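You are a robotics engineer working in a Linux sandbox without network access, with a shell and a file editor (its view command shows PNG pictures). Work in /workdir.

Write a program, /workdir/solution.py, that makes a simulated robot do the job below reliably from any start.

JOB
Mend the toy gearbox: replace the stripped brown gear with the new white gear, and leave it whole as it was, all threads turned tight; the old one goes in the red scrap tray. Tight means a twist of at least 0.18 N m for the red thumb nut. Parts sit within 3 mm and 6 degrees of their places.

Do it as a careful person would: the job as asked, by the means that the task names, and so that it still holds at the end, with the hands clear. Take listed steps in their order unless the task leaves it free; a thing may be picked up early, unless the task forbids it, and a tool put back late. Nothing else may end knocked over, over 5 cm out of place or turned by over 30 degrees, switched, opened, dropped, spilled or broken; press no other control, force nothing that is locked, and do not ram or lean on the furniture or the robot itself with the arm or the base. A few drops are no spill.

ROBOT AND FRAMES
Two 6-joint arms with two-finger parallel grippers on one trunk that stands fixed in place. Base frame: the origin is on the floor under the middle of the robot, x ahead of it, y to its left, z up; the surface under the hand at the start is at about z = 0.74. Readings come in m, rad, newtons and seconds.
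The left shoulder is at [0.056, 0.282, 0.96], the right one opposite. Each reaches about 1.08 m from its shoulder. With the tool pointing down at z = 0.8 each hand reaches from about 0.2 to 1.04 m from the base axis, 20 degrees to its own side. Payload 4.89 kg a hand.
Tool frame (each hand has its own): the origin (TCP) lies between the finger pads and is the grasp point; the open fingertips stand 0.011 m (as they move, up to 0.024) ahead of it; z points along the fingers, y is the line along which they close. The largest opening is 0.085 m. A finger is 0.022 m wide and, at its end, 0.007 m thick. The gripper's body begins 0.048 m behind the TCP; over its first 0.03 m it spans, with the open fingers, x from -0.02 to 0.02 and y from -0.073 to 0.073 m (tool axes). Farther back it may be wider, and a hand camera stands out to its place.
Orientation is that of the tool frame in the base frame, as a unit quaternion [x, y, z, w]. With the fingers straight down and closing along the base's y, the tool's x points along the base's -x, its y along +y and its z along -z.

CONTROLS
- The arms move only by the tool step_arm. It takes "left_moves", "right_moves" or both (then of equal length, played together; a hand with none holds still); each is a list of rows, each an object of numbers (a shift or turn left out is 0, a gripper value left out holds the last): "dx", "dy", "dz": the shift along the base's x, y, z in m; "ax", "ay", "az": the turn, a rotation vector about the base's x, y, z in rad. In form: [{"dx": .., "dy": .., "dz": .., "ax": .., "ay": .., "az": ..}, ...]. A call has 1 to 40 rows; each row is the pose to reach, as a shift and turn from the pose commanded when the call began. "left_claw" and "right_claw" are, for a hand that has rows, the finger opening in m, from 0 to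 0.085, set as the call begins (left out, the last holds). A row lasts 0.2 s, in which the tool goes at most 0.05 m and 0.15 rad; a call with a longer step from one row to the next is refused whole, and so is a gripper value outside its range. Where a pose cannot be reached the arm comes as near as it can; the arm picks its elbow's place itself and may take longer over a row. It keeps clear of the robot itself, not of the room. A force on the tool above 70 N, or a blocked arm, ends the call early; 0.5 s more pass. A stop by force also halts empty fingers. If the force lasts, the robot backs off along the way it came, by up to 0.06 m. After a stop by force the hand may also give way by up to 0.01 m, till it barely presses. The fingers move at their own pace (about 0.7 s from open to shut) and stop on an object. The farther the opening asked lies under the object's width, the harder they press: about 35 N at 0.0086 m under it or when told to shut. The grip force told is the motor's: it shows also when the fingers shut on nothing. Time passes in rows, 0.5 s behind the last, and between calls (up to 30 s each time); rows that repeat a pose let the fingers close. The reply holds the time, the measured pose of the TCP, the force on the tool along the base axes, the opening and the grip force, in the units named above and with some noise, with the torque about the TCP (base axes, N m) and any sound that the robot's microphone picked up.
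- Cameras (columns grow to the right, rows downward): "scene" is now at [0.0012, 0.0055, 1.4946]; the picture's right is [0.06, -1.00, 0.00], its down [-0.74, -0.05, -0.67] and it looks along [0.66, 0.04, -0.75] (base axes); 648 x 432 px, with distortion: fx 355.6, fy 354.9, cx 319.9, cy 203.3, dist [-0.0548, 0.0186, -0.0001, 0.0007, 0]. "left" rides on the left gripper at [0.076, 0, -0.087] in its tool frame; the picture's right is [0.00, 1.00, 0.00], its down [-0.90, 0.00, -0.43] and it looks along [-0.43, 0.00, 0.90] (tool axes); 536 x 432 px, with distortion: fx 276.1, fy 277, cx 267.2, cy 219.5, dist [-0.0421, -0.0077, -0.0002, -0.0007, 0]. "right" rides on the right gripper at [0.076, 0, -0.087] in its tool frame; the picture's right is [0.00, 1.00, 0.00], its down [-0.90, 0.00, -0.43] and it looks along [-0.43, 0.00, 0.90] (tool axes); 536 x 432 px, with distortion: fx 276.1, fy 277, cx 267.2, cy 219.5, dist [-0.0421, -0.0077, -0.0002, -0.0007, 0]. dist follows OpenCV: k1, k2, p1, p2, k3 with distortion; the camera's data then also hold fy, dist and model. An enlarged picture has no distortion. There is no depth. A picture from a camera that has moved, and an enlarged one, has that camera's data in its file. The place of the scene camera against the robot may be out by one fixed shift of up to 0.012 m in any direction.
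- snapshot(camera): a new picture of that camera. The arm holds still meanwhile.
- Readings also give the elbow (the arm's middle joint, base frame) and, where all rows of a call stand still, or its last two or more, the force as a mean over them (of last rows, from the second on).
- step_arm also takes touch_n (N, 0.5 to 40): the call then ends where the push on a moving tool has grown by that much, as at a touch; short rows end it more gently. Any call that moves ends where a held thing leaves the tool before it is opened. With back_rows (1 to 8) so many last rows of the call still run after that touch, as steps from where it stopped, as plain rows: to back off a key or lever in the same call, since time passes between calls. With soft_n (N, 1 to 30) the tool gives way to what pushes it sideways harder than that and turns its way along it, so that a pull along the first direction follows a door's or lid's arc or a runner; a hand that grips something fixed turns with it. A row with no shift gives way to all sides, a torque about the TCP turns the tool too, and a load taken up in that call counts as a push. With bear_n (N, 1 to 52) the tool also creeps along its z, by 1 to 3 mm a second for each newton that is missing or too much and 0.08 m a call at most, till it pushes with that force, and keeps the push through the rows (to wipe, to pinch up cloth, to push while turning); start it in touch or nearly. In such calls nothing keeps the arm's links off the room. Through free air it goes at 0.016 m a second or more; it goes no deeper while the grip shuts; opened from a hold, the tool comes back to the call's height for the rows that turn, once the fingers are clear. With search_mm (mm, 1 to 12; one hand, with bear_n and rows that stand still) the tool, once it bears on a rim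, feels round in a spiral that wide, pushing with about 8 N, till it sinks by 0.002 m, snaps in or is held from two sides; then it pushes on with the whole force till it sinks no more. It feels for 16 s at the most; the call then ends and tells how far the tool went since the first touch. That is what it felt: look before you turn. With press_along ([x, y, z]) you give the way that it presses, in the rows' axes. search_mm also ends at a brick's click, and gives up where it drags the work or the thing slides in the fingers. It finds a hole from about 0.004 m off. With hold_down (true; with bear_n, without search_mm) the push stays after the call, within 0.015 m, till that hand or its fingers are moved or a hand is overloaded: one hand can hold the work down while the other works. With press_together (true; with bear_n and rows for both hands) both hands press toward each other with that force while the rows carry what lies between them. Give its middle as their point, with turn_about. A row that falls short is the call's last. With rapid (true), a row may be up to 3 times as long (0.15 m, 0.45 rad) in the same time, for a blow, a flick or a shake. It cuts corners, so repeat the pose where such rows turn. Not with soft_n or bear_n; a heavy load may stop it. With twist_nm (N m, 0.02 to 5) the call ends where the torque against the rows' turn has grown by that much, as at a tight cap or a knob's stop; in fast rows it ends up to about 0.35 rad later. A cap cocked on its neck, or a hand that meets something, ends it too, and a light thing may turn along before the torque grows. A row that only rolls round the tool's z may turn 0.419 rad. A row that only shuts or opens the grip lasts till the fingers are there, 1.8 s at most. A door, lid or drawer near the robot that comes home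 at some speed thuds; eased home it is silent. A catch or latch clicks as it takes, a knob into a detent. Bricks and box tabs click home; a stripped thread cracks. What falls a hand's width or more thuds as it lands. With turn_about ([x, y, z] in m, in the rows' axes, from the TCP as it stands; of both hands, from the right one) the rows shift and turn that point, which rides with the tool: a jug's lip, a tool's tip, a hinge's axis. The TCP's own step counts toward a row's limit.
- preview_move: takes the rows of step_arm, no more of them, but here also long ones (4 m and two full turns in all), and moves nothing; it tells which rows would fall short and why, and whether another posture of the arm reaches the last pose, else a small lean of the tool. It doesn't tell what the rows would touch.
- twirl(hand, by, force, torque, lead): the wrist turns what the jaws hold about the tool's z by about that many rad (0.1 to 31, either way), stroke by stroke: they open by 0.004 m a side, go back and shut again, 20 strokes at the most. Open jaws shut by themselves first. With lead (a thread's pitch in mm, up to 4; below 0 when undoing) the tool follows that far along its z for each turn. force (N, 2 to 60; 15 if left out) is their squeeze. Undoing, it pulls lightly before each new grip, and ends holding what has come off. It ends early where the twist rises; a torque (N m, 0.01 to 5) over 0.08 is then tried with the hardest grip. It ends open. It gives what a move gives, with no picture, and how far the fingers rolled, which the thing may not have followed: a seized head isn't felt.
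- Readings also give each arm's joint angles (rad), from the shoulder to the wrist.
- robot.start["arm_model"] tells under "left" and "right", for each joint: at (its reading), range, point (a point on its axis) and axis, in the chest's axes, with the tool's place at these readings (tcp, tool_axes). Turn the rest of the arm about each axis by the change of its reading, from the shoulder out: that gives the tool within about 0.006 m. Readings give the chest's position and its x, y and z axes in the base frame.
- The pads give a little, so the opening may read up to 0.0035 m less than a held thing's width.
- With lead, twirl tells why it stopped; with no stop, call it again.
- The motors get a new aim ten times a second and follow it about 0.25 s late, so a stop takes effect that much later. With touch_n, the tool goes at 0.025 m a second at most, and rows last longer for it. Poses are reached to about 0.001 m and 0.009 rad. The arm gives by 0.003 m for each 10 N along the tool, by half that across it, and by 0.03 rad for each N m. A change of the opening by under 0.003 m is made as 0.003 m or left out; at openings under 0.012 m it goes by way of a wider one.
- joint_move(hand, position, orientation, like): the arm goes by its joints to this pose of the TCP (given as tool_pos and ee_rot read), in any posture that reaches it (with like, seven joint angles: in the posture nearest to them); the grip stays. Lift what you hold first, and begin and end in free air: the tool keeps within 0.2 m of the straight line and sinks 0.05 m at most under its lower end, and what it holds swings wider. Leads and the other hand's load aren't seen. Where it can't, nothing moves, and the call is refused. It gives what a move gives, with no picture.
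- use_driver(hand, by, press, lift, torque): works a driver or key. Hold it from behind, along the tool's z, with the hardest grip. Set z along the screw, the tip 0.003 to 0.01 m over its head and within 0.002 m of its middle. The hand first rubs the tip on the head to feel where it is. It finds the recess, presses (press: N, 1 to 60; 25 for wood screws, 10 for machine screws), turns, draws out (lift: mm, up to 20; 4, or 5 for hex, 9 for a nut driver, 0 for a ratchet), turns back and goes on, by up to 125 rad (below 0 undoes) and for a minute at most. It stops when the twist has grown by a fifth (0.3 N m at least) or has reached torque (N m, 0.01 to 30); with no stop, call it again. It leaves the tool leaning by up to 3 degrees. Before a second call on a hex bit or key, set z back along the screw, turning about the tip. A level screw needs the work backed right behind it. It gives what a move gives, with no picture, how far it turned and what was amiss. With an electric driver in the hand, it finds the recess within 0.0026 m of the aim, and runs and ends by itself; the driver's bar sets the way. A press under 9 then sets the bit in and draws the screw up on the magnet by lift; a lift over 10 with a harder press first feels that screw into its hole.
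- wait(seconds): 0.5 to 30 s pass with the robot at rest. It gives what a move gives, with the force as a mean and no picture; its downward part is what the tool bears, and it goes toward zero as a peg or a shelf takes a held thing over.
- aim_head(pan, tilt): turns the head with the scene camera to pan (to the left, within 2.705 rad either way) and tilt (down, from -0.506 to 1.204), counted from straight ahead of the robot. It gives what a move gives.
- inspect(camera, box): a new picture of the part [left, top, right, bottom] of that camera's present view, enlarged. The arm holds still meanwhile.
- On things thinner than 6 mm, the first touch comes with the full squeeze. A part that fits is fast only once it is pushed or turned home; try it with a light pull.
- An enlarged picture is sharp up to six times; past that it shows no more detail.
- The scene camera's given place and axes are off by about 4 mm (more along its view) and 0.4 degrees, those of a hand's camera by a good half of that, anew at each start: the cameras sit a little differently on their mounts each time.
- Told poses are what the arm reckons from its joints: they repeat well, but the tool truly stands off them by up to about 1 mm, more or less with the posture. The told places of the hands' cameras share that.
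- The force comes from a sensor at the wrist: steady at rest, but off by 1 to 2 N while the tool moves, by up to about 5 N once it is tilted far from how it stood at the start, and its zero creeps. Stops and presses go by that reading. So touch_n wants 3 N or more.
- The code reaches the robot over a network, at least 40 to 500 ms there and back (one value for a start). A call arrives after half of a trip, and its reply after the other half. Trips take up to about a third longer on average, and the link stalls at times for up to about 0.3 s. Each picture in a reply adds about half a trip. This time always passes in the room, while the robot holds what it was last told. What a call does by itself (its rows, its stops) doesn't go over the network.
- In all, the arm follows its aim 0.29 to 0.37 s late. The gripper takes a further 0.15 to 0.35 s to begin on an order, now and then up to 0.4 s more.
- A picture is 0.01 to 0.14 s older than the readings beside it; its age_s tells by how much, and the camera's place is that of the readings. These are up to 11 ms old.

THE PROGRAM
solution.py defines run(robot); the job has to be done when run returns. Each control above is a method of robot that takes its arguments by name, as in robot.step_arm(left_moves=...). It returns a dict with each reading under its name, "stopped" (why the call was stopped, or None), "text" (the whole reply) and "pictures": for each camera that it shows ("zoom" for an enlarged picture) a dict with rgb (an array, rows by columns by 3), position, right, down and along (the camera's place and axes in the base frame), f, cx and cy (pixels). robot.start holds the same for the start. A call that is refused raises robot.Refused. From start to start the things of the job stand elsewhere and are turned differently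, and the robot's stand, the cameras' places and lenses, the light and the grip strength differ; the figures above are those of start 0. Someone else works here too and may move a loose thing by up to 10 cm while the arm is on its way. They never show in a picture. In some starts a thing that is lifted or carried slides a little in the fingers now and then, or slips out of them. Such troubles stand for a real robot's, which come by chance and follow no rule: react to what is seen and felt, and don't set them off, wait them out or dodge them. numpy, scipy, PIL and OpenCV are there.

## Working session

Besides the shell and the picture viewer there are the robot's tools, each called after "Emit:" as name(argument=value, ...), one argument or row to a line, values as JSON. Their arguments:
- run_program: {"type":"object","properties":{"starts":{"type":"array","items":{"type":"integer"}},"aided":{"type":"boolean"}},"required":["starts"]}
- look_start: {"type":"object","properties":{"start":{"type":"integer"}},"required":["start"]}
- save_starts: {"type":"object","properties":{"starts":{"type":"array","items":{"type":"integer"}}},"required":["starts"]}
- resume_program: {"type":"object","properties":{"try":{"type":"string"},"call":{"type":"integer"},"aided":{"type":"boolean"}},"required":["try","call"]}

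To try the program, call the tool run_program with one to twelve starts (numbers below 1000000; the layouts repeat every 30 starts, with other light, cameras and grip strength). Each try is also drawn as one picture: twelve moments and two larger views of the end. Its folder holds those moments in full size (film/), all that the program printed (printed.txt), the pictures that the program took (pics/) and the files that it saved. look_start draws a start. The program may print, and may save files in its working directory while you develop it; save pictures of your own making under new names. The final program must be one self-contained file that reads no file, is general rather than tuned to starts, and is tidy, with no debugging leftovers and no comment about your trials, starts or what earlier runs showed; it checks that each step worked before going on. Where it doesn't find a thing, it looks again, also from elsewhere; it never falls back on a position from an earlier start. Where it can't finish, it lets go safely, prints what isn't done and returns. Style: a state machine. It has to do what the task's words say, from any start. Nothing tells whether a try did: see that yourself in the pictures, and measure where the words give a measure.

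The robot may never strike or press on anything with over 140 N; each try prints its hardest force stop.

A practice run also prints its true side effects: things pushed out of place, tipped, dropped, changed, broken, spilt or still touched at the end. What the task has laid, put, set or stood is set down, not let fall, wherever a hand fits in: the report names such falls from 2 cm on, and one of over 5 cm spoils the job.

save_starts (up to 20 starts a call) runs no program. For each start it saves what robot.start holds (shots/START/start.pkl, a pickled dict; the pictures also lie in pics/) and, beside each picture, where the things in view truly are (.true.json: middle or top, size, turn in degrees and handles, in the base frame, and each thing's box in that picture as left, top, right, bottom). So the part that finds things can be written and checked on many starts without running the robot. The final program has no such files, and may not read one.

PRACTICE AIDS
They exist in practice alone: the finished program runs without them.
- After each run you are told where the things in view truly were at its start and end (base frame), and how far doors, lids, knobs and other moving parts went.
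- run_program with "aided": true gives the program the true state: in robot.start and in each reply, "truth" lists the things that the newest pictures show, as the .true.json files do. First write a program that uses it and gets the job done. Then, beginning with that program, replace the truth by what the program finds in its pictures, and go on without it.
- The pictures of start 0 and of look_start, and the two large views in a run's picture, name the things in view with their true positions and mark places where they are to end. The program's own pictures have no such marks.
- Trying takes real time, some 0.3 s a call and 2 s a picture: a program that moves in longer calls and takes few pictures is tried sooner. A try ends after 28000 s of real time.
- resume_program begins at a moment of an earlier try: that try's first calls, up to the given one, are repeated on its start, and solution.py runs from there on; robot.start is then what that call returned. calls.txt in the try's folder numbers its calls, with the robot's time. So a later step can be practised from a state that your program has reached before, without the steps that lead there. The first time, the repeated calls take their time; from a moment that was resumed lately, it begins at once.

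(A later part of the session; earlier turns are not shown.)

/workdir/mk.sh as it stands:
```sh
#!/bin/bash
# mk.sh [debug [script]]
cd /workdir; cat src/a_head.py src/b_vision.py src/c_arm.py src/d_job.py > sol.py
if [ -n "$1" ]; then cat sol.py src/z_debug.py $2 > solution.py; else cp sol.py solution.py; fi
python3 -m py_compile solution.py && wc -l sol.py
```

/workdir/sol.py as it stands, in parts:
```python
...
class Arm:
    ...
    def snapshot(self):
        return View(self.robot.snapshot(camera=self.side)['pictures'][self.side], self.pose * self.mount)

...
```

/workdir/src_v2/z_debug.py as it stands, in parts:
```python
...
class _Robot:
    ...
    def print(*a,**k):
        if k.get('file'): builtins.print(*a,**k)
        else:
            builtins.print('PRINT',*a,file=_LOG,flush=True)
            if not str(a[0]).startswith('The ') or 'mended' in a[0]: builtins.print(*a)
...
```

Emit:
run_program(
  starts=[130,131,132,133,134,135,136,137,138,139],
)

```text
start 130: the program ran to its end; ended at 783 s after 203 calls; force stops 0; side effects: none; picture: runs/038_start130/film.png
truly, at the start (base frame, m): gearbox case middle [0.772, -0.13, 0.776], turned -90.0 degrees; new white gear middle [0.635, -0.227, 0.751], turned -58.0 degrees; orange gear middle [0.772, -0.158, 0.759], turned -90.0 degrees; green gear middle [0.772, -0.191, 0.762], turned -90.0 degrees; blue gear middle [0.772, -0.13, 0.768], turned -90.0 degrees; clear bridge middle [0.772, -0.13, 0.791], turned -90.0 degrees; red thumb nut middle [0.772, -0.13, 0.803], turned -90.0 degrees; stripped brown gear middle [0.772, -0.096, 0.763], turned -90.0 degrees; scrap tray top [0.629, -0.013, 0.744], turned -98.0 degrees; red scrap tray middle [0.629, -0.013, 0.752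], turned -98.0 degrees; red lamp lens middle [0.637, -0.505, 0.747], turned -90.0 degrees; green power button middle [0.637, -0.56, 0.752], turned -90.0 degrees; circuit board middle [0.752, -0.495, 0.748], turned 0.0 degrees
truly, at the end (base frame, m): gearbox case middle [0.772, -0.13, 0.776], turned -90.0 degrees; new white gear middle [0.772, -0.097, 0.763], turned -58.0 degrees; orange gear middle [0.772, -0.159, 0.759], turned -90.0 degrees; green gear middle [0.772, -0.192, 0.762], turned -90.0 degrees; blue gear middle [0.772, -0.13, 0.768], turned -89.0 degrees; clear bridge middle [0.772, -0.13, 0.791], turned -90.0 degrees; red thumb nut middle [0.772, -0.13, 0.803], turned 64.0 degrees; stripped brown gear middle [0.629, -0.012, 0.755], turned -89.0 degrees; scrap tray top [0.629, -0.013, 0.744], turned -98.0 degrees; red scrap tray middle [0.629, -0.013, 0.752], turned -98.0 degrees; gearbox leaflet middle [1.029, -0.129, 0.873], turned -85.0 degrees; circuit board middle [0.752, -0.495, 0.748], turned 0.0 degrees
The red thumb nut is laid aside.
The clear bridge is laid aside.
The blue gear is laid aside.
The stripped brown gear is in the scrap tray.
The new white gear is mounted.
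The blue gear is mounted.
The clear bridge is mounted.
The red thumb nut is mounted.
The stripped brown gear is in the scrap tray.
The gearbox is mended.

start 131: the program ran to its end; ended at 694 s after 209 calls; force stops 0; side effects: none; picture: runs/038_start131/film.png
truly, at the start (base frame, m): gearbox case middle [0.872, -0.13, 0.776], turned -90.0 degrees; new white gear middle [0.962, -0.178, 0.751], turned 9.0 degrees; orange gear middle [0.872, -0.158, 0.759], turned -90.0 degrees; green gear middle [0.872, -0.191, 0.762], turned -90.0 degrees; blue gear middle [0.872, -0.13, 0.768], turned -90.0 degrees; clear bridge middle [0.872, -0.13, 0.791], turned -90.0 degrees; red thumb nut middle [0.872, -0.13, 0.803], turned -90.0 degrees; stripped brown gear middle [0.872, -0.096, 0.763], turned -90.0 degrees; scrap tray top [0.77, 0.069, 0.744], turned -81.0 degrees; red lamp lens middle [0.737, -0.505, 0.747], turned -90.0 degrees; green power button middle [0.737, -0.56, 0.752], turned -90.0 degrees; red scrap tray middle [0.77, 0.069, 0.752], turned -81.0 degrees; circuit board middle [0.852, -0.495, 0.748], turned 0.0 degrees; handset case middle [0.747, -0.68, 0.748], turned -90.0 degrees
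truly, at the end (base frame, m): gearbox case middle [0.872, -0.13, 0.776], turned -90.0 degrees; new white gear middle [0.872, -0.096, 0.763], turned -96.0 degrees; orange gear middle [0.872, -0.158, 0.759], turned -90.0 degrees; green gear middle [0.873, -0.191, 0.762], turned -90.0 degrees; blue gear middle [0.872, -0.13, 0.768], turned -89.0 degrees; clear bridge middle [0.872, -0.13, 0.791], turned -90.0 degrees; red thumb nut middle [0.872, -0.13, 0.803], turned 79.0 degrees; stripped brown gear middle [0.771, 0.07, 0.755], turned -90.0 degrees; scrap tray top [0.77, 0.069, 0.744], turned -81.0 degrees; red scrap tray middle [0.77, 0.069, 0.752], turned -81.0 degrees; gearbox leaflet middle [1.111, -0.225, 0.873], turned -88.0 degrees; circuit board middle [0.852, -0.495, 0.748], turned 0.0 degrees
The red thumb nut is laid aside.
The clear bridge is laid aside.
The blue gear is laid aside.
The stripped brown gear is in the scrap tray.
Trying again: the new white gear is not mounted yet.
The new white gear is mounted.
The blue gear is mounted.
The clear bridge is mounted.
The red thumb nut is mounted.
The stripped brown gear is in the scrap tray.
The gearbox is mended.

start 132: the program ran to its end; ended at 719 s after 192 calls; force stops 0; side effects: none; picture: runs/038_start132/film.png
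truly, at the start (base frame, m): gearbox case middle [0.672, -0.13, 0.776], turned -90.0 degrees; new white gear middle [0.775, -0.194, 0.751], turned -62.0 degrees; orange gear middle [0.672, -0.158, 0.759], turned -90.0 degrees; green gear middle [0.672, -0.191, 0.762], turned -90.0 degrees; blue gear middle [0.672, -0.13, 0.768], turned -90.0 degrees; clear bridge middle [0.672, -0.13, 0.791], turned -90.0 degrees; red thumb nut middle [0.672, -0.13, 0.803], turned -90.0 degrees; stripped brown gear middle [0.672, -0.096, 0.763], turned -90.0 degrees; scrap tray top [0.643, 0.055, 0.744], turned -94.0 degrees; red lamp lens middle [0.537, -0.505, 0.747], turned -90.0 degrees; red scrap tray middle [0.643, 0.055, 0.752], turned -94.0 degrees; circuit board middle [0.652, -0.495, 0.748], turned 0.0 degrees; green power button middle [0.537, -0.56, 0.752], turned -90.0 degrees
truly, at the end (base frame, m): gearbox case middle [0.672, -0.13, 0.776], turned -90.0 degrees; new white gear middle [0.672, -0.096, 0.763], turned -157.0 degrees; orange gear middle [0.672, -0.158, 0.759], turned -90.0 degrees; green gear middle [0.673, -0.192, 0.762], turned -89.0 degrees; blue gear middle [0.672, -0.13, 0.768], turned -90.0 degrees; clear bridge middle [0.672, -0.13, 0.791], turned -90.0 degrees; red thumb nut middle [0.672, -0.13, 0.803], turned 74.0 degrees; stripped brown gear middle [0.643, 0.052, 0.755], turned -90.0 degrees; scrap tray top [0.643, 0.055, 0.744], turned -94.0 degrees; red scrap tray middle [0.643, 0.055, 0.752], turned -94.0 degrees; gearbox leaflet middle [0.951, -0.135, 0.873], turned -97.0 degrees; circuit board middle [0.652, -0.495, 0.748], turned 0.0 degrees
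The red thumb nut is laid aside.
The clear bridge is laid aside.
The blue gear is laid aside.
The stripped brown gear is in the scrap tray.
The new white gear is mounted.
The blue gear is mounted.
The clear bridge is mounted.
The red thumb nut is mounted.
The stripped brown gear is in the scrap tray.
The gearbox is mended.

start 133: the program ran to its end; ended at 690 s after 200 calls; force stops 0; side effects: none; picture: runs/038_start133/film.png
truly, at the start (base frame, m): gearbox case middle [0.772, -0.13, 0.776], turned -90.0 degrees; new white gear middle [0.693, -0.073, 0.751], turned 100.0 degrees; orange gear middle [0.772, -0.158, 0.759], turned -90.0 degrees; green gear middle [0.772, -0.191, 0.762], turned -90.0 degrees; blue gear middle [0.772, -0.13, 0.768], turned -90.0 degrees; clear bridge middle [0.772, -0.13, 0.791], turned -90.0 degrees; red thumb nut middle [0.772, -0.13, 0.803], turned -90.0 degrees; stripped brown gear middle [0.772, -0.096, 0.763], turned -90.0 degrees; scrap tray top [0.684, 0.058, 0.744], turned -84.0 degrees; red lamp lens middle [0.637, -0.505, 0.747], turned -90.0 degrees; circuit board middle [0.752, -0.495, 0.748], turned 0.0 degrees; green power button middle [0.637, -0.56, 0.752], turned -90.0 degrees; red scrap tray middle [0.684, 0.058, 0.752], turned -84.0 degrees; handset case middle [0.647, -0.68, 0.748], turned -90.0 degrees
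truly, at the end (base frame, m): gearbox case middle [0.772, -0.129, 0.776], turned -90.0 degrees; new white gear middle [0.772, -0.096, 0.763], turned 100.0 degrees; orange gear middle [0.773, -0.158, 0.759], turned -89.0 degrees; green gear middle [0.773, -0.191, 0.762], turned -89.0 degrees; blue gear middle [0.773, -0.129, 0.768], turned -90.0 degrees; clear bridge middle [0.772, -0.129, 0.791], turned -90.0 degrees; red thumb nut middle [0.772, -0.129, 0.803], turned 75.0 degrees; stripped brown gear middle [0.684, 0.059, 0.755], turned -101.0 degrees; scrap tray top [0.684, 0.058, 0.744], turned -84.0 degrees; red scrap tray middle [0.684, 0.058, 0.752], turned -84.0 degrees; gearbox leaflet middle [0.999, -0.17, 0.873], turned -92.0 degrees; circuit board middle [0.752, -0.495, 0.748], turned 0.0 degrees
The red thumb nut is laid aside.
Trying again: stopped in row 7 (right hand): the held thing left the tool; the commanded pose is now the measured one.
The clear bridge is laid aside.
The blue gear is laid aside.
The stripped brown gear is in the scrap tray.
The new white gear is mounted.
The blue gear is mounted.
The clear bridge is mounted.
The red thumb nut is mounted.
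The stripped brown gear is in the scrap tray.
The gearbox is mended.

start 134: the program ran to its end; ended at 724 s after 199 calls; force stops 0; side effects: none; picture: runs/038_start134/film.png
truly, at the start (base frame, m): gearbox case middle [0.722, -0.13, 0.776], turned -90.0 degrees; new white gear middle [0.829, 0.028, 0.751], turned -180.0 degrees; orange gear middle [0.722, -0.159, 0.759], turned -90.0 degrees; green gear middle [0.722, -0.192, 0.762], turned -90.0 degrees; blue gear middle [0.722, -0.13, 0.768], turned -90.0 degrees; clear bridge middle [0.722, -0.13, 0.791], turned -90.0 degrees; red thumb nut middle [0.722, -0.13, 0.803], turned -90.0 degrees; stripped brown gear middle [0.722, -0.097, 0.763], turned -90.0 degrees; scrap tray top [0.655, 0.043, 0.744], turned -66.0 degrees; red scrap tray middle [0.655, 0.043, 0.752], turned -66.0 degrees; red lamp lens middle [0.587, -0.505, 0.747], turned -90.0 degrees; circuit board middle [0.702, -0.495, 0.748], turned 0.0 degrees; green power button middle [0.587, -0.56, 0.752], turned -90.0 degrees; handset case middle [0.597, -0.68, 0.748], turned -90.0 degrees
truly, at the end (base frame, m): gearbox case middle [0.722, -0.13, 0.776], turned -90.0 degrees; new white gear middle [0.722, -0.097, 0.763], turned 91.0 degrees; orange gear middle [0.722, -0.159, 0.759], turned -90.0 degrees; green gear middle [0.722, -0.192, 0.762], turned -89.0 degrees; blue gear middle [0.722, -0.13, 0.768], turned -89.0 degrees; clear bridge middle [0.722, -0.131, 0.791], turned -90.0 degrees; red thumb nut middle [0.722, -0.13, 0.803], turned 75.0 degrees; stripped brown gear middle [0.655, 0.044, 0.755], turned -90.0 degrees; scrap tray top [0.655, 0.043, 0.744], turned -66.0 degrees; red scrap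 tray middle [0.655, 0.043, 0.752], turned -66.0 degrees; gearbox leaflet middle [1.009, -0.198, 0.873], turned -99.0 degrees; circuit board middle [0.702, -0.495, 0.748], turned 0.0 degrees
The red thumb nut is laid aside.
The clear bridge is laid aside.
The blue gear is laid aside.
The stripped brown gear is in the scrap tray.
The new white gear is mounted.
The blue gear is mounted.
The clear bridge is mounted.
The red thumb nut is mounted.
The stripped brown gear is in the scrap tray.
The gearbox is mended.

start 135: the program ran to its end; ended at 736 s after 194 calls; force stops 0; side effects: none; picture: runs/038_start135/film.png
truly, at the start (base frame, m): gearbox case middle [0.672, -0.08, 0.776], turned -90.0 degrees; new white gear middle [0.559, -0.302, 0.751], turned -16.0 degrees; orange gear middle [0.672, -0.108, 0.759], turned -90.0 degrees; green gear middle [0.672, -0.141, 0.762], turned -90.0 degrees; blue gear middle [0.672, -0.08, 0.768], turned -90.0 degrees; clear bridge middle [0.672, -0.08, 0.791], turned -90.0 degrees; red thumb nut middle [0.672, -0.08, 0.803], turned -90.0 degrees; stripped brown gear middle [0.672, -0.046, 0.763], turned -90.0 degrees; scrap tray top [0.569, 0.11, 0.744], turned -103.0 degrees; red scrap tray middle [0.569, 0.11, 0.752], turned -103.0 degrees; red lamp lens middle [0.537, -0.455, 0.747], turned -90.0 degrees; circuit board middle [0.652, -0.445, 0.748], turned 0.0 degrees; green power button middle [0.537, -0.51, 0.752], turned -90.0 degrees; handset case middle [0.547, -0.63, 0.748], turned -90.0 degrees
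truly, at the end (base frame, m): gearbox case middle [0.672, -0.08, 0.776], turned -90.0 degrees; new white gear middle [0.672, -0.046, 0.763], turned -17.0 degrees; orange gear middle [0.672, -0.109, 0.759], turned -90.0 degrees; green gear middle [0.672, -0.141, 0.762], turned -90.0 degrees; blue gear middle [0.672, -0.08, 0.768], turned -89.0 degrees; clear bridge middle [0.672, -0.08, 0.791], turned -89.0 degrees; red thumb nut middle [0.672, -0.08, 0.803], turned 74.0 degrees; stripped brown gear middle [0.569, 0.111, 0.755], turned -90.0 degrees; scrap tray top [0.569, 0.11, 0.744], turned -103.0 degrees; red scrap tray middle [0.569, 0.11, 0.752], turned -103.0 degrees; gearbox leaflet middle [0.952, -0.149, 0.873], turned -95.0 degrees; circuit board middle [0.652, -0.445, 0.748], turned 0.0 degrees
The red thumb nut is laid aside.
The clear bridge is laid aside.
The blue gear is laid aside.
The stripped brown gear is in the scrap tray.
The new white gear is mounted.
The blue gear is mounted.
The clear bridge is mounted.
The red thumb nut is mounted.
The stripped brown gear is in the scrap tray.
The gearbox is mended.

start 136: the program ran to its end; ended at 669 s after 192 calls; force stops 0; side effects: none; picture: runs/038_start136/film.png
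truly, at the start (base frame, m): gearbox case middle [0.672, -0.13, 0.776], turned -90.0 degrees; new white gear middle [0.654, -0.302, 0.751], turned 176.0 degrees; orange gear middle [0.672, -0.159, 0.759], turned -90.0 degrees; green gear middle [0.672, -0.192, 0.762], turned -90.0 degrees; blue gear middle [0.672, -0.13, 0.768], turned -90.0 degrees; clear bridge middle [0.672, -0.13, 0.791], turned -90.0 degrees; red thumb nut middle [0.672, -0.13, 0.803], turned -90.0 degrees; stripped brown gear middle [0.672, -0.097, 0.763], turned -90.0 degrees; scrap tray top [0.69, 0.076, 0.744], turned -84.0 degrees; red scrap tray middle [0.69, 0.076, 0.752], turned -84.0 degrees; red lamp lens middle [0.537, -0.505, 0.747], turned -90.0 degrees; circuit board middle [0.652, -0.495, 0.748], turned 0.0 degrees; green power button middle [0.537, -0.56, 0.752], turned -90.0 degrees
truly, at the end (base frame, m): gearbox case middle [0.672, -0.13, 0.776], turned -90.0 degrees; new white gear middle [0.672, -0.097, 0.763], turned 177.0 degrees; orange gear middle [0.672, -0.159, 0.759], turned -89.0 degrees; green gear middle [0.673, -0.192, 0.762], turned -89.0 degrees; blue gear middle [0.673, -0.13, 0.768], turned -90.0 degrees; clear bridge middle [0.672, -0.13, 0.791], turned -90.0 degrees; red thumb nut middle [0.672, -0.13, 0.803], turned 74.0 degrees; stripped brown gear middle [0.689, 0.077, 0.755], turned -91.0 degrees; scrap tray top [0.69, 0.076, 0.744], turned -84.0 degrees; red scrap tray middle [0.69, 0.076, 0.752], turned -84.0 degrees; gearbox leaflet middle [0.936, -0.152, 0.873], turned -80.0 degrees; circuit board middle [0.652, -0.495, 0.748], turned 0.0 degrees
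The red thumb nut is laid aside.
The clear bridge is laid aside.
The blue gear is laid aside.
The stripped brown gear is in the scrap tray.
The new white gear is mounted.
The blue gear is mounted.
The clear bridge is mounted.
The red thumb nut is mounted.
The stripped brown gear is in the scrap tray.
The gearbox is mended.

start 137: the program ran to its end; ended at 766 s after 192 calls; force stops 0; side effects: none; picture: runs/038_start137/film.png
truly, at the start (base frame, m): gearbox case middle [0.822, -0.08, 0.776], turned -90.0 degrees; new white gear middle [0.796, -0.262, 0.751], turned 102.0 degrees; orange gear middle [0.822, -0.109, 0.759], turned -90.0 degrees; green gear middle [0.822, -0.142, 0.762], turned -90.0 degrees; blue gear middle [0.822, -0.08, 0.768], turned -90.0 degrees; clear bridge middle [0.822, -0.08, 0.791], turned -90.0 degrees; red thumb nut middle [0.822, -0.08, 0.803], turned -90.0 degrees; stripped brown gear middle [0.822, -0.047, 0.763], turned -90.0 degrees; scrap tray top [0.711, 0.058, 0.744], turned -90.0 degrees; red scrap tray middle [0.711, 0.058, 0.752], turned -90.0 degrees; red lamp lens middle [0.687, -0.455, 0.747], turned -90.0 degrees
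truly, at the end (base frame, m): gearbox case middle [0.822, -0.08, 0.776], turned -90.0 degrees; new white gear middle [0.822, -0.046, 0.763], turned 102.0 degrees; orange gear middle [0.823, -0.108, 0.759], turned -90.0 degrees; green gear middle [0.823, -0.141, 0.762], turned -90.0 degrees; blue gear middle [0.822, -0.08, 0.768], turned -90.0 degrees; clear bridge middle [0.822, -0.08, 0.791], turned -90.0 degrees; red thumb nut middle [0.822, -0.08, 0.803], turned 68.0 degrees; stripped brown gear middle [0.712, 0.059, 0.755], turned -90.0 degrees; scrap tray top [0.711, 0.058, 0.744], turned -90.0 degrees; red scrap tray middle [0.711, 0.058, 0.752], turned -90.0 degrees; gearbox leaflet middle [1.106, -0.098, 0.873], turned -87.0 degrees; circuit board middle [0.802, -0.445, 0.748], turned 0.0 degrees
The red thumb nut is laid aside.
The clear bridge is laid aside.
The blue gear is laid aside.
The stripped brown gear is in the scrap tray.
The new white gear is mounted.
The blue gear is mounted.
The clear bridge is mounted.
The red thumb nut is mounted.
The stripped brown gear is in the scrap tray.
The gearbox is mended.

start 138: the program ran to its end; ended at 782 s after 212 calls; force stops 0; side effects: none; picture: runs/038_start138/film.png
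truly, at the start (base frame, m): gearbox case middle [0.772, -0.08, 0.776], turned -90.0 degrees; new white gear middle [0.699, -0.264, 0.751], turned 97.0 degrees; orange gear middle [0.772, -0.109, 0.759], turned -90.0 degrees; green gear middle [0.772, -0.142, 0.762], turned -90.0 degrees; blue gear middle [0.772, -0.08, 0.768], turned -90.0 degrees; clear bridge middle [0.772, -0.08, 0.791], turned -90.0 degrees; red thumb nut middle [0.772, -0.08, 0.803], turned -90.0 degrees; stripped brown gear middle [0.772, -0.047, 0.763], turned -90.0 degrees; scrap tray top [0.657, -0.005, 0.744], turned 61.0 degrees; red lamp lens middle [0.637, -0.455, 0.747], turned -90.0 degrees; green power button middle [0.637, -0.51, 0.752], turned -90.0 degrees; circuit board middle [0.752, -0.445, 0.748], turned 0.0 degrees; red scrap tray middle [0.657, -0.005, 0.752], turned 61.0 degrees; handset case middle [0.647, -0.63, 0.748], turned -90.0 degrees; handset cover middle [0.877, -0.63, 0.76], turned -90.0 degrees; nine-volt battery middle [0.647, -0.77, 0.748], turned -90.0 degrees
truly, at the end (base frame, m): gearbox case middle [0.772, -0.08, 0.776], turned -90.0 degrees; new white gear middle [0.772, -0.046, 0.763], turned 97.0 degrees; orange gear middle [0.772, -0.108, 0.759], turned -89.0 degrees; green gear middle [0.773, -0.141, 0.762], turned -90.0 degrees; blue gear middle [0.773, -0.08, 0.768], turned -87.0 degrees; clear bridge middle [0.773, -0.08, 0.791], turned -90.0 degrees; red thumb nut middle [0.772, -0.08, 0.803], turned 72.0 degrees; stripped brown gear middle [0.658, -0.004, 0.755], turned -80.0 degrees; scrap tray top [0.657, -0.005, 0.744], turned 61.0 degrees; red scrap tray middle [0.657, -0.005, 0.752], turned 61.0 degrees; gearbox leaflet middle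 [0.97, -0.075, 0.873], turned -74.0 degrees; circuit board middle [0.752, -0.445, 0.748], turned 0.0 degrees
The red thumb nut is laid aside.
The clear bridge is laid aside.
The blue gear is laid aside.
The stripped brown gear is in the scrap tray.
The new white gear is mounted.
The blue gear is mounted.
Trying again: stopped in row 8 (right hand): the held thing left the tool; the commanded pose is now the measured one.
The clear bridge is mounted.
The red thumb nut is mounted.
The stripped brown gear is in the scrap tray.
The gearbox is mended.

start 139: the program ran to its end; ended at 791 s after 221 calls; force stops 0; side effects: none; picture: runs/038_start139/film.png
truly, at the start (base frame, m): gearbox case middle [0.872, -0.03, 0.776], turned -90.0 degrees; new white gear middle [0.713, -0.046, 0.751], turned -150.0 degrees; orange gear middle [0.872, -0.058, 0.759], turned -90.0 degrees; green gear middle [0.872, -0.091, 0.762], turned -90.0 degrees; blue gear middle [0.872, -0.03, 0.768], turned -90.0 degrees; clear bridge middle [0.872, -0.03, 0.791], turned -90.0 degrees; red thumb nut middle [0.872, -0.03, 0.803], turned -90.0 degrees; stripped brown gear middle [0.872, 0.004, 0.763], turned -90.0 degrees; scrap tray top [0.782, 0.174, 0.744], turned -78.0 degrees; red lamp lens middle [0.737, -0.405, 0.747], turned -90.0 degrees; green power button middle [0.737, -0.46, 0.752], turned -90.0 degrees; red scrap tray middle [0.782, 0.174, 0.752], turned -78.0 degrees; circuit board middle [0.852, -0.395, 0.748], turned 0.0 degrees; handset case middle [0.747, -0.58, 0.748], turned -90.0 degrees
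truly, at the end (base frame, m): gearbox case middle [0.872, -0.03, 0.776], turned -90.0 degrees; new white gear middle [0.872, 0.004, 0.763], turned -150.0 degrees; orange gear middle [0.873, -0.058, 0.759], turned -89.0 degrees; green gear middle [0.873, -0.091, 0.762], turned -89.0 degrees; blue gear middle [0.872, -0.029, 0.768], turned -90.0 degrees; clear bridge middle [0.872, -0.029, 0.791], turned -90.0 degrees; red thumb nut middle [0.872, -0.03, 0.803], turned 36.0 degrees; stripped brown gear middle [0.78, 0.174, 0.755], turned 39.0 degrees; scrap tray top [0.782, 0.174, 0.744], turned -78.0 degrees; red scrap tray middle [0.782, 0.174, 0.752], turned -78.0 degrees; gearbox leaflet middle [1.195, -0.004, 0.873], turned -84.0 degrees; circuit board middle [0.852, -0.395, 0.748], turned 0.0 degrees
The red thumb nut is laid aside.
Trying again: stopped in row 13 (right hand): the held thing left the tool; the commanded pose is now the measured one.
The clear bridge is laid aside.
The blue gear is laid aside.
The stripped brown gear is in the scrap tray.
The new white gear is mounted.
The blue gear is mounted.
The clear bridge is mounted.
The red thumb nut is mounted.
The stripped brown gear is in the scrap tray.
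The gearbox is mended.
```

```bash
cd /workdir && cat > solution.py <<'E'
def run(robot):
    for t in robot.snapshot(camera='right')['truth']:
        if any(k in t['name'] for k in ('bridge','nut','gear')): print(t['name'],t['centre'],'tilt',t['tilt'],'yaw',t['yaw'])
E
python3 - <<'E'
import glob
from PIL import Image,ImageDraw
rows=[]
for s,lo,hi in ((133,55,80),(139,55,80)):
    fs=[f for f in sorted(glob.glob('/workdir/runs/038_start%d/pics/*_zoom.png'%s))]
    rows.append(fs[12:20])
fs=sorted(glob.glob('/workdir/runs/038_start138/pics/*_zoom.png'));rows.append(fs[-16:-8])
W,H=240,194
im=Image.new('RGB',(W*8,H*3))
for j,r in enumerate(rows):
    for i,f in enumerate(r):
        p=Image.open(f).convert('RGB').resize((W,H),Image.LANCZOS);ImageDraw.Draw(p).text((3,3),f[22:].replace('/pics',''),fill='yellow');im.paste(p,(W*i,H*j))
im.save('/workdir/my/slips.png')
E
```

```text
(no output)
```

Emit:
resume_program(
  try="038_start139",
  call=220,
  aided=true,
)

```text
start 139: the program ran to its end; ended at 791 s after 1 calls; force stops 0; side effects: none; picture: runs/039_start139/film.png
truly, at the start (base frame, m): gearbox case middle [0.872, -0.03, 0.776], turned -90.0 degrees; new white gear middle [0.713, -0.046, 0.751], turned -150.0 degrees; orange gear middle [0.872, -0.058, 0.759], turned -90.0 degrees; green gear middle [0.872, -0.091, 0.762], turned -90.0 degrees; blue gear middle [0.872, -0.03, 0.768], turned -90.0 degrees; clear bridge middle [0.872, -0.03, 0.791], turned -90.0 degrees; red thumb nut middle [0.872, -0.03, 0.803], turned -90.0 degrees; stripped brown gear middle [0.872, 0.004, 0.763], turned -90.0 degrees; scrap tray top [0.782, 0.174, 0.744], turned -78.0 degrees; red lamp lens middle [0.737, -0.405, 0.747],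 turned -90.0 degrees; green power button middle [0.737, -0.46, 0.752], turned -90.0 degrees; red scrap tray middle [0.782, 0.174, 0.752], turned -78.0 degrees; circuit board middle [0.852, -0.395, 0.748], turned 0.0 degrees; handset case middle [0.747, -0.58, 0.748], turned -90.0 degrees
truly, at the end (base frame, m): gearbox case middle [0.872, -0.03, 0.776], turned -90.0 degrees; new white gear middle [0.872, 0.004, 0.763], turned -150.0 degrees; orange gear middle [0.873, -0.058, 0.759], turned -89.0 degrees; green gear middle [0.873, -0.091, 0.762], turned -89.0 degrees; blue gear middle [0.872, -0.029, 0.768], turned -90.0 degrees; clear bridge middle [0.872, -0.029, 0.791], turned -90.0 degrees; red thumb nut middle [0.872, -0.03, 0.803], turned 36.0 degrees; stripped brown gear middle [0.78, 0.174, 0.755], turned 39.0 degrees; scrap tray top [0.782, 0.174, 0.744], turned -78.0 degrees; red scrap tray middle [0.782, 0.174, 0.752], turned -78.0 degrees; gearbox leaflet middle [1.195, -0.004, 0.873], turned -84.0 degrees; circuit board middle [0.852, -0.395, 0.748], turned 0.0 degrees
gearbox case [0.872, -0.03, 0.776] tilt 0 yaw -90.0
new white gear [0.872, 0.004, 0.763] tilt 0 yaw -150.0
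orange gear [0.873, -0.058, 0.759] tilt 0 yaw -89.0
green gear [0.873, -0.091, 0.762] tilt 0 yaw -89.0
blue gear [0.872, -0.029, 0.768] tilt 0 yaw -90.0
clear bridge [0.872, -0.029, 0.791] tilt 0 yaw -90.0
red thumb nut [0.872, -0.03, 0.803] tilt 0 yaw 36.0
stripped brown gear [0.78, 0.174, 0.755] tilt 0 yaw 39.0
gearbox leaflet [1.195, -0.004, 0.873] tilt 0 yaw -84.0
```

View /workdir/my/slips.png

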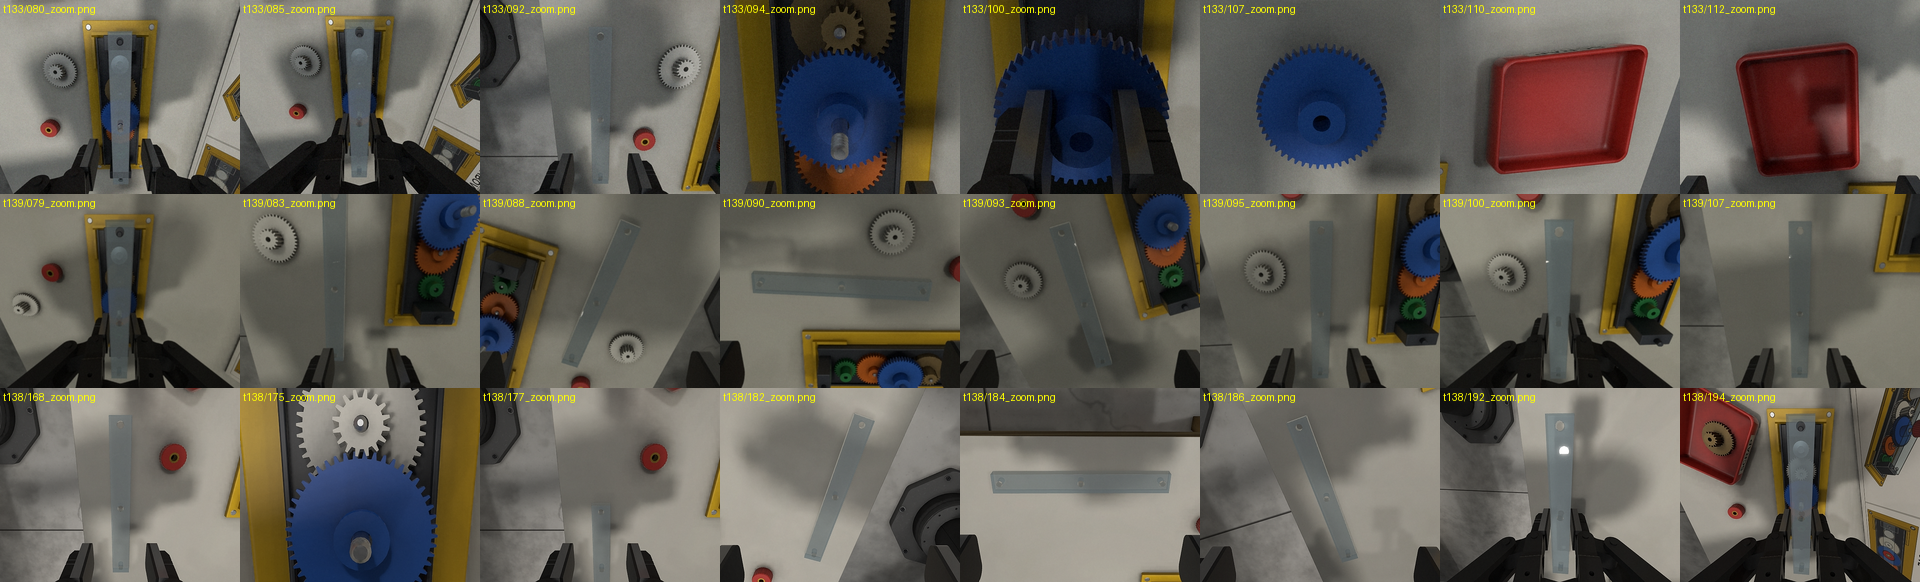

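```bash
cd /workdir && cp final_v1.py solution.py; for d in runs/02[689]* runs/03[012]*; do grep -H -E 'STATE recover.*(left the tool|slipped)' $d/log.txt | cut -c6-110; done; grep -h SPOT runs/02[689]*/log.txt | grep -E 'nut|bridge' | awk '{$1="";print}' | sed 's/SPOT//; s/red thumb//; s/clear//' | tr -d '[]' | awk '{printf "%s(%d,%d)%s", $1,$2,$3, ($1=="bridge"?" | ":" ")}'
```

```text
026_start35/log.txt: 281.3 STATE recover clear bridge stopped in row 7 (right hand): the held thing left 
026_start35/log.txt: 300.8 STATE recover clear bridge the clear bridge slipped out of the fingers
026_start39/log.txt: 262.8 STATE recover red thumb nut stopped in row 36 (right hand): the held thing lef
029_start54/log.txt: 272.2 STATE recover red thumb nut stopped in row 40 (right hand): the held thing lef
029_start54/log.txt: 290.2 STATE recover clear bridge stopped in row 15 (right hand): the held thing left
032_start63/log.txt: 314.1 STATE recover blue gear stopped in row 19 (right hand): the held thing left th
032_start68/log.txt: 539.6 STATE recover clear bridge stopped in row 8 (right hand): the held thing left 
nut(-102,-10) bridge(-174,-8) | nut(-95,-12) bridge(-149,0) | nut(-95,-9) bridge(-149,0) | nut(-105,10) bridge(-155,-39) | nut(-93,-10) bridge(-147,-74) | nut(-96,0) bridge(-150,0) | nut(-101,-26) bridge(-107,-162) | nut(-101,-19) bridge(-155,-75) | nut(-96,-15) bridge(-148,-91) | nut(-105,33) bridge(-147,121) | nut(-101,-11) bridge(-75,-205) | nut(-100,0) bridge(-154,0) | nut(-102,-21) bridge(-154,0) | nut(-107,-11) bridge(-161,0) | nut(-106,-25) bridge(-160,0) | nut(-104,1) bridge(-158,0) | nut(-101,-7) bridge(-155,0) | nut(-97,8) bridge(-151,-45) | nut(-106,-39) bridge(-160,-111) | nut(-104,22) bridge(-116,-157) | nut(-109,-15) bridge(-163,0) | bridge(-171,-6) | nut(-101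,-11) bridge(-155,-1) | nut(-126,-104) bridge(-174,-108) | nut(-102,-10) bridge(-156,-44) | nut(-106,-2) bridge(-156,-58) | bridge(-156,-58) | nut(-102,46) bridge(-156,122) | nut(-103,92) bridge(-99,-198) | nut(-101,7) bridge(-155,0) | nut(-99,-32) bridge(-147,-140) | nut(-103,-16) bridge(-173,-104) | 
```

```bash
cd /workdir && ./mk.sh && cmp solution.py final_v1.py && md5sum solution.py
```

```text
1314 sol.py
7f03096baac1446fd8f469aeeb561e31  solution.py
```

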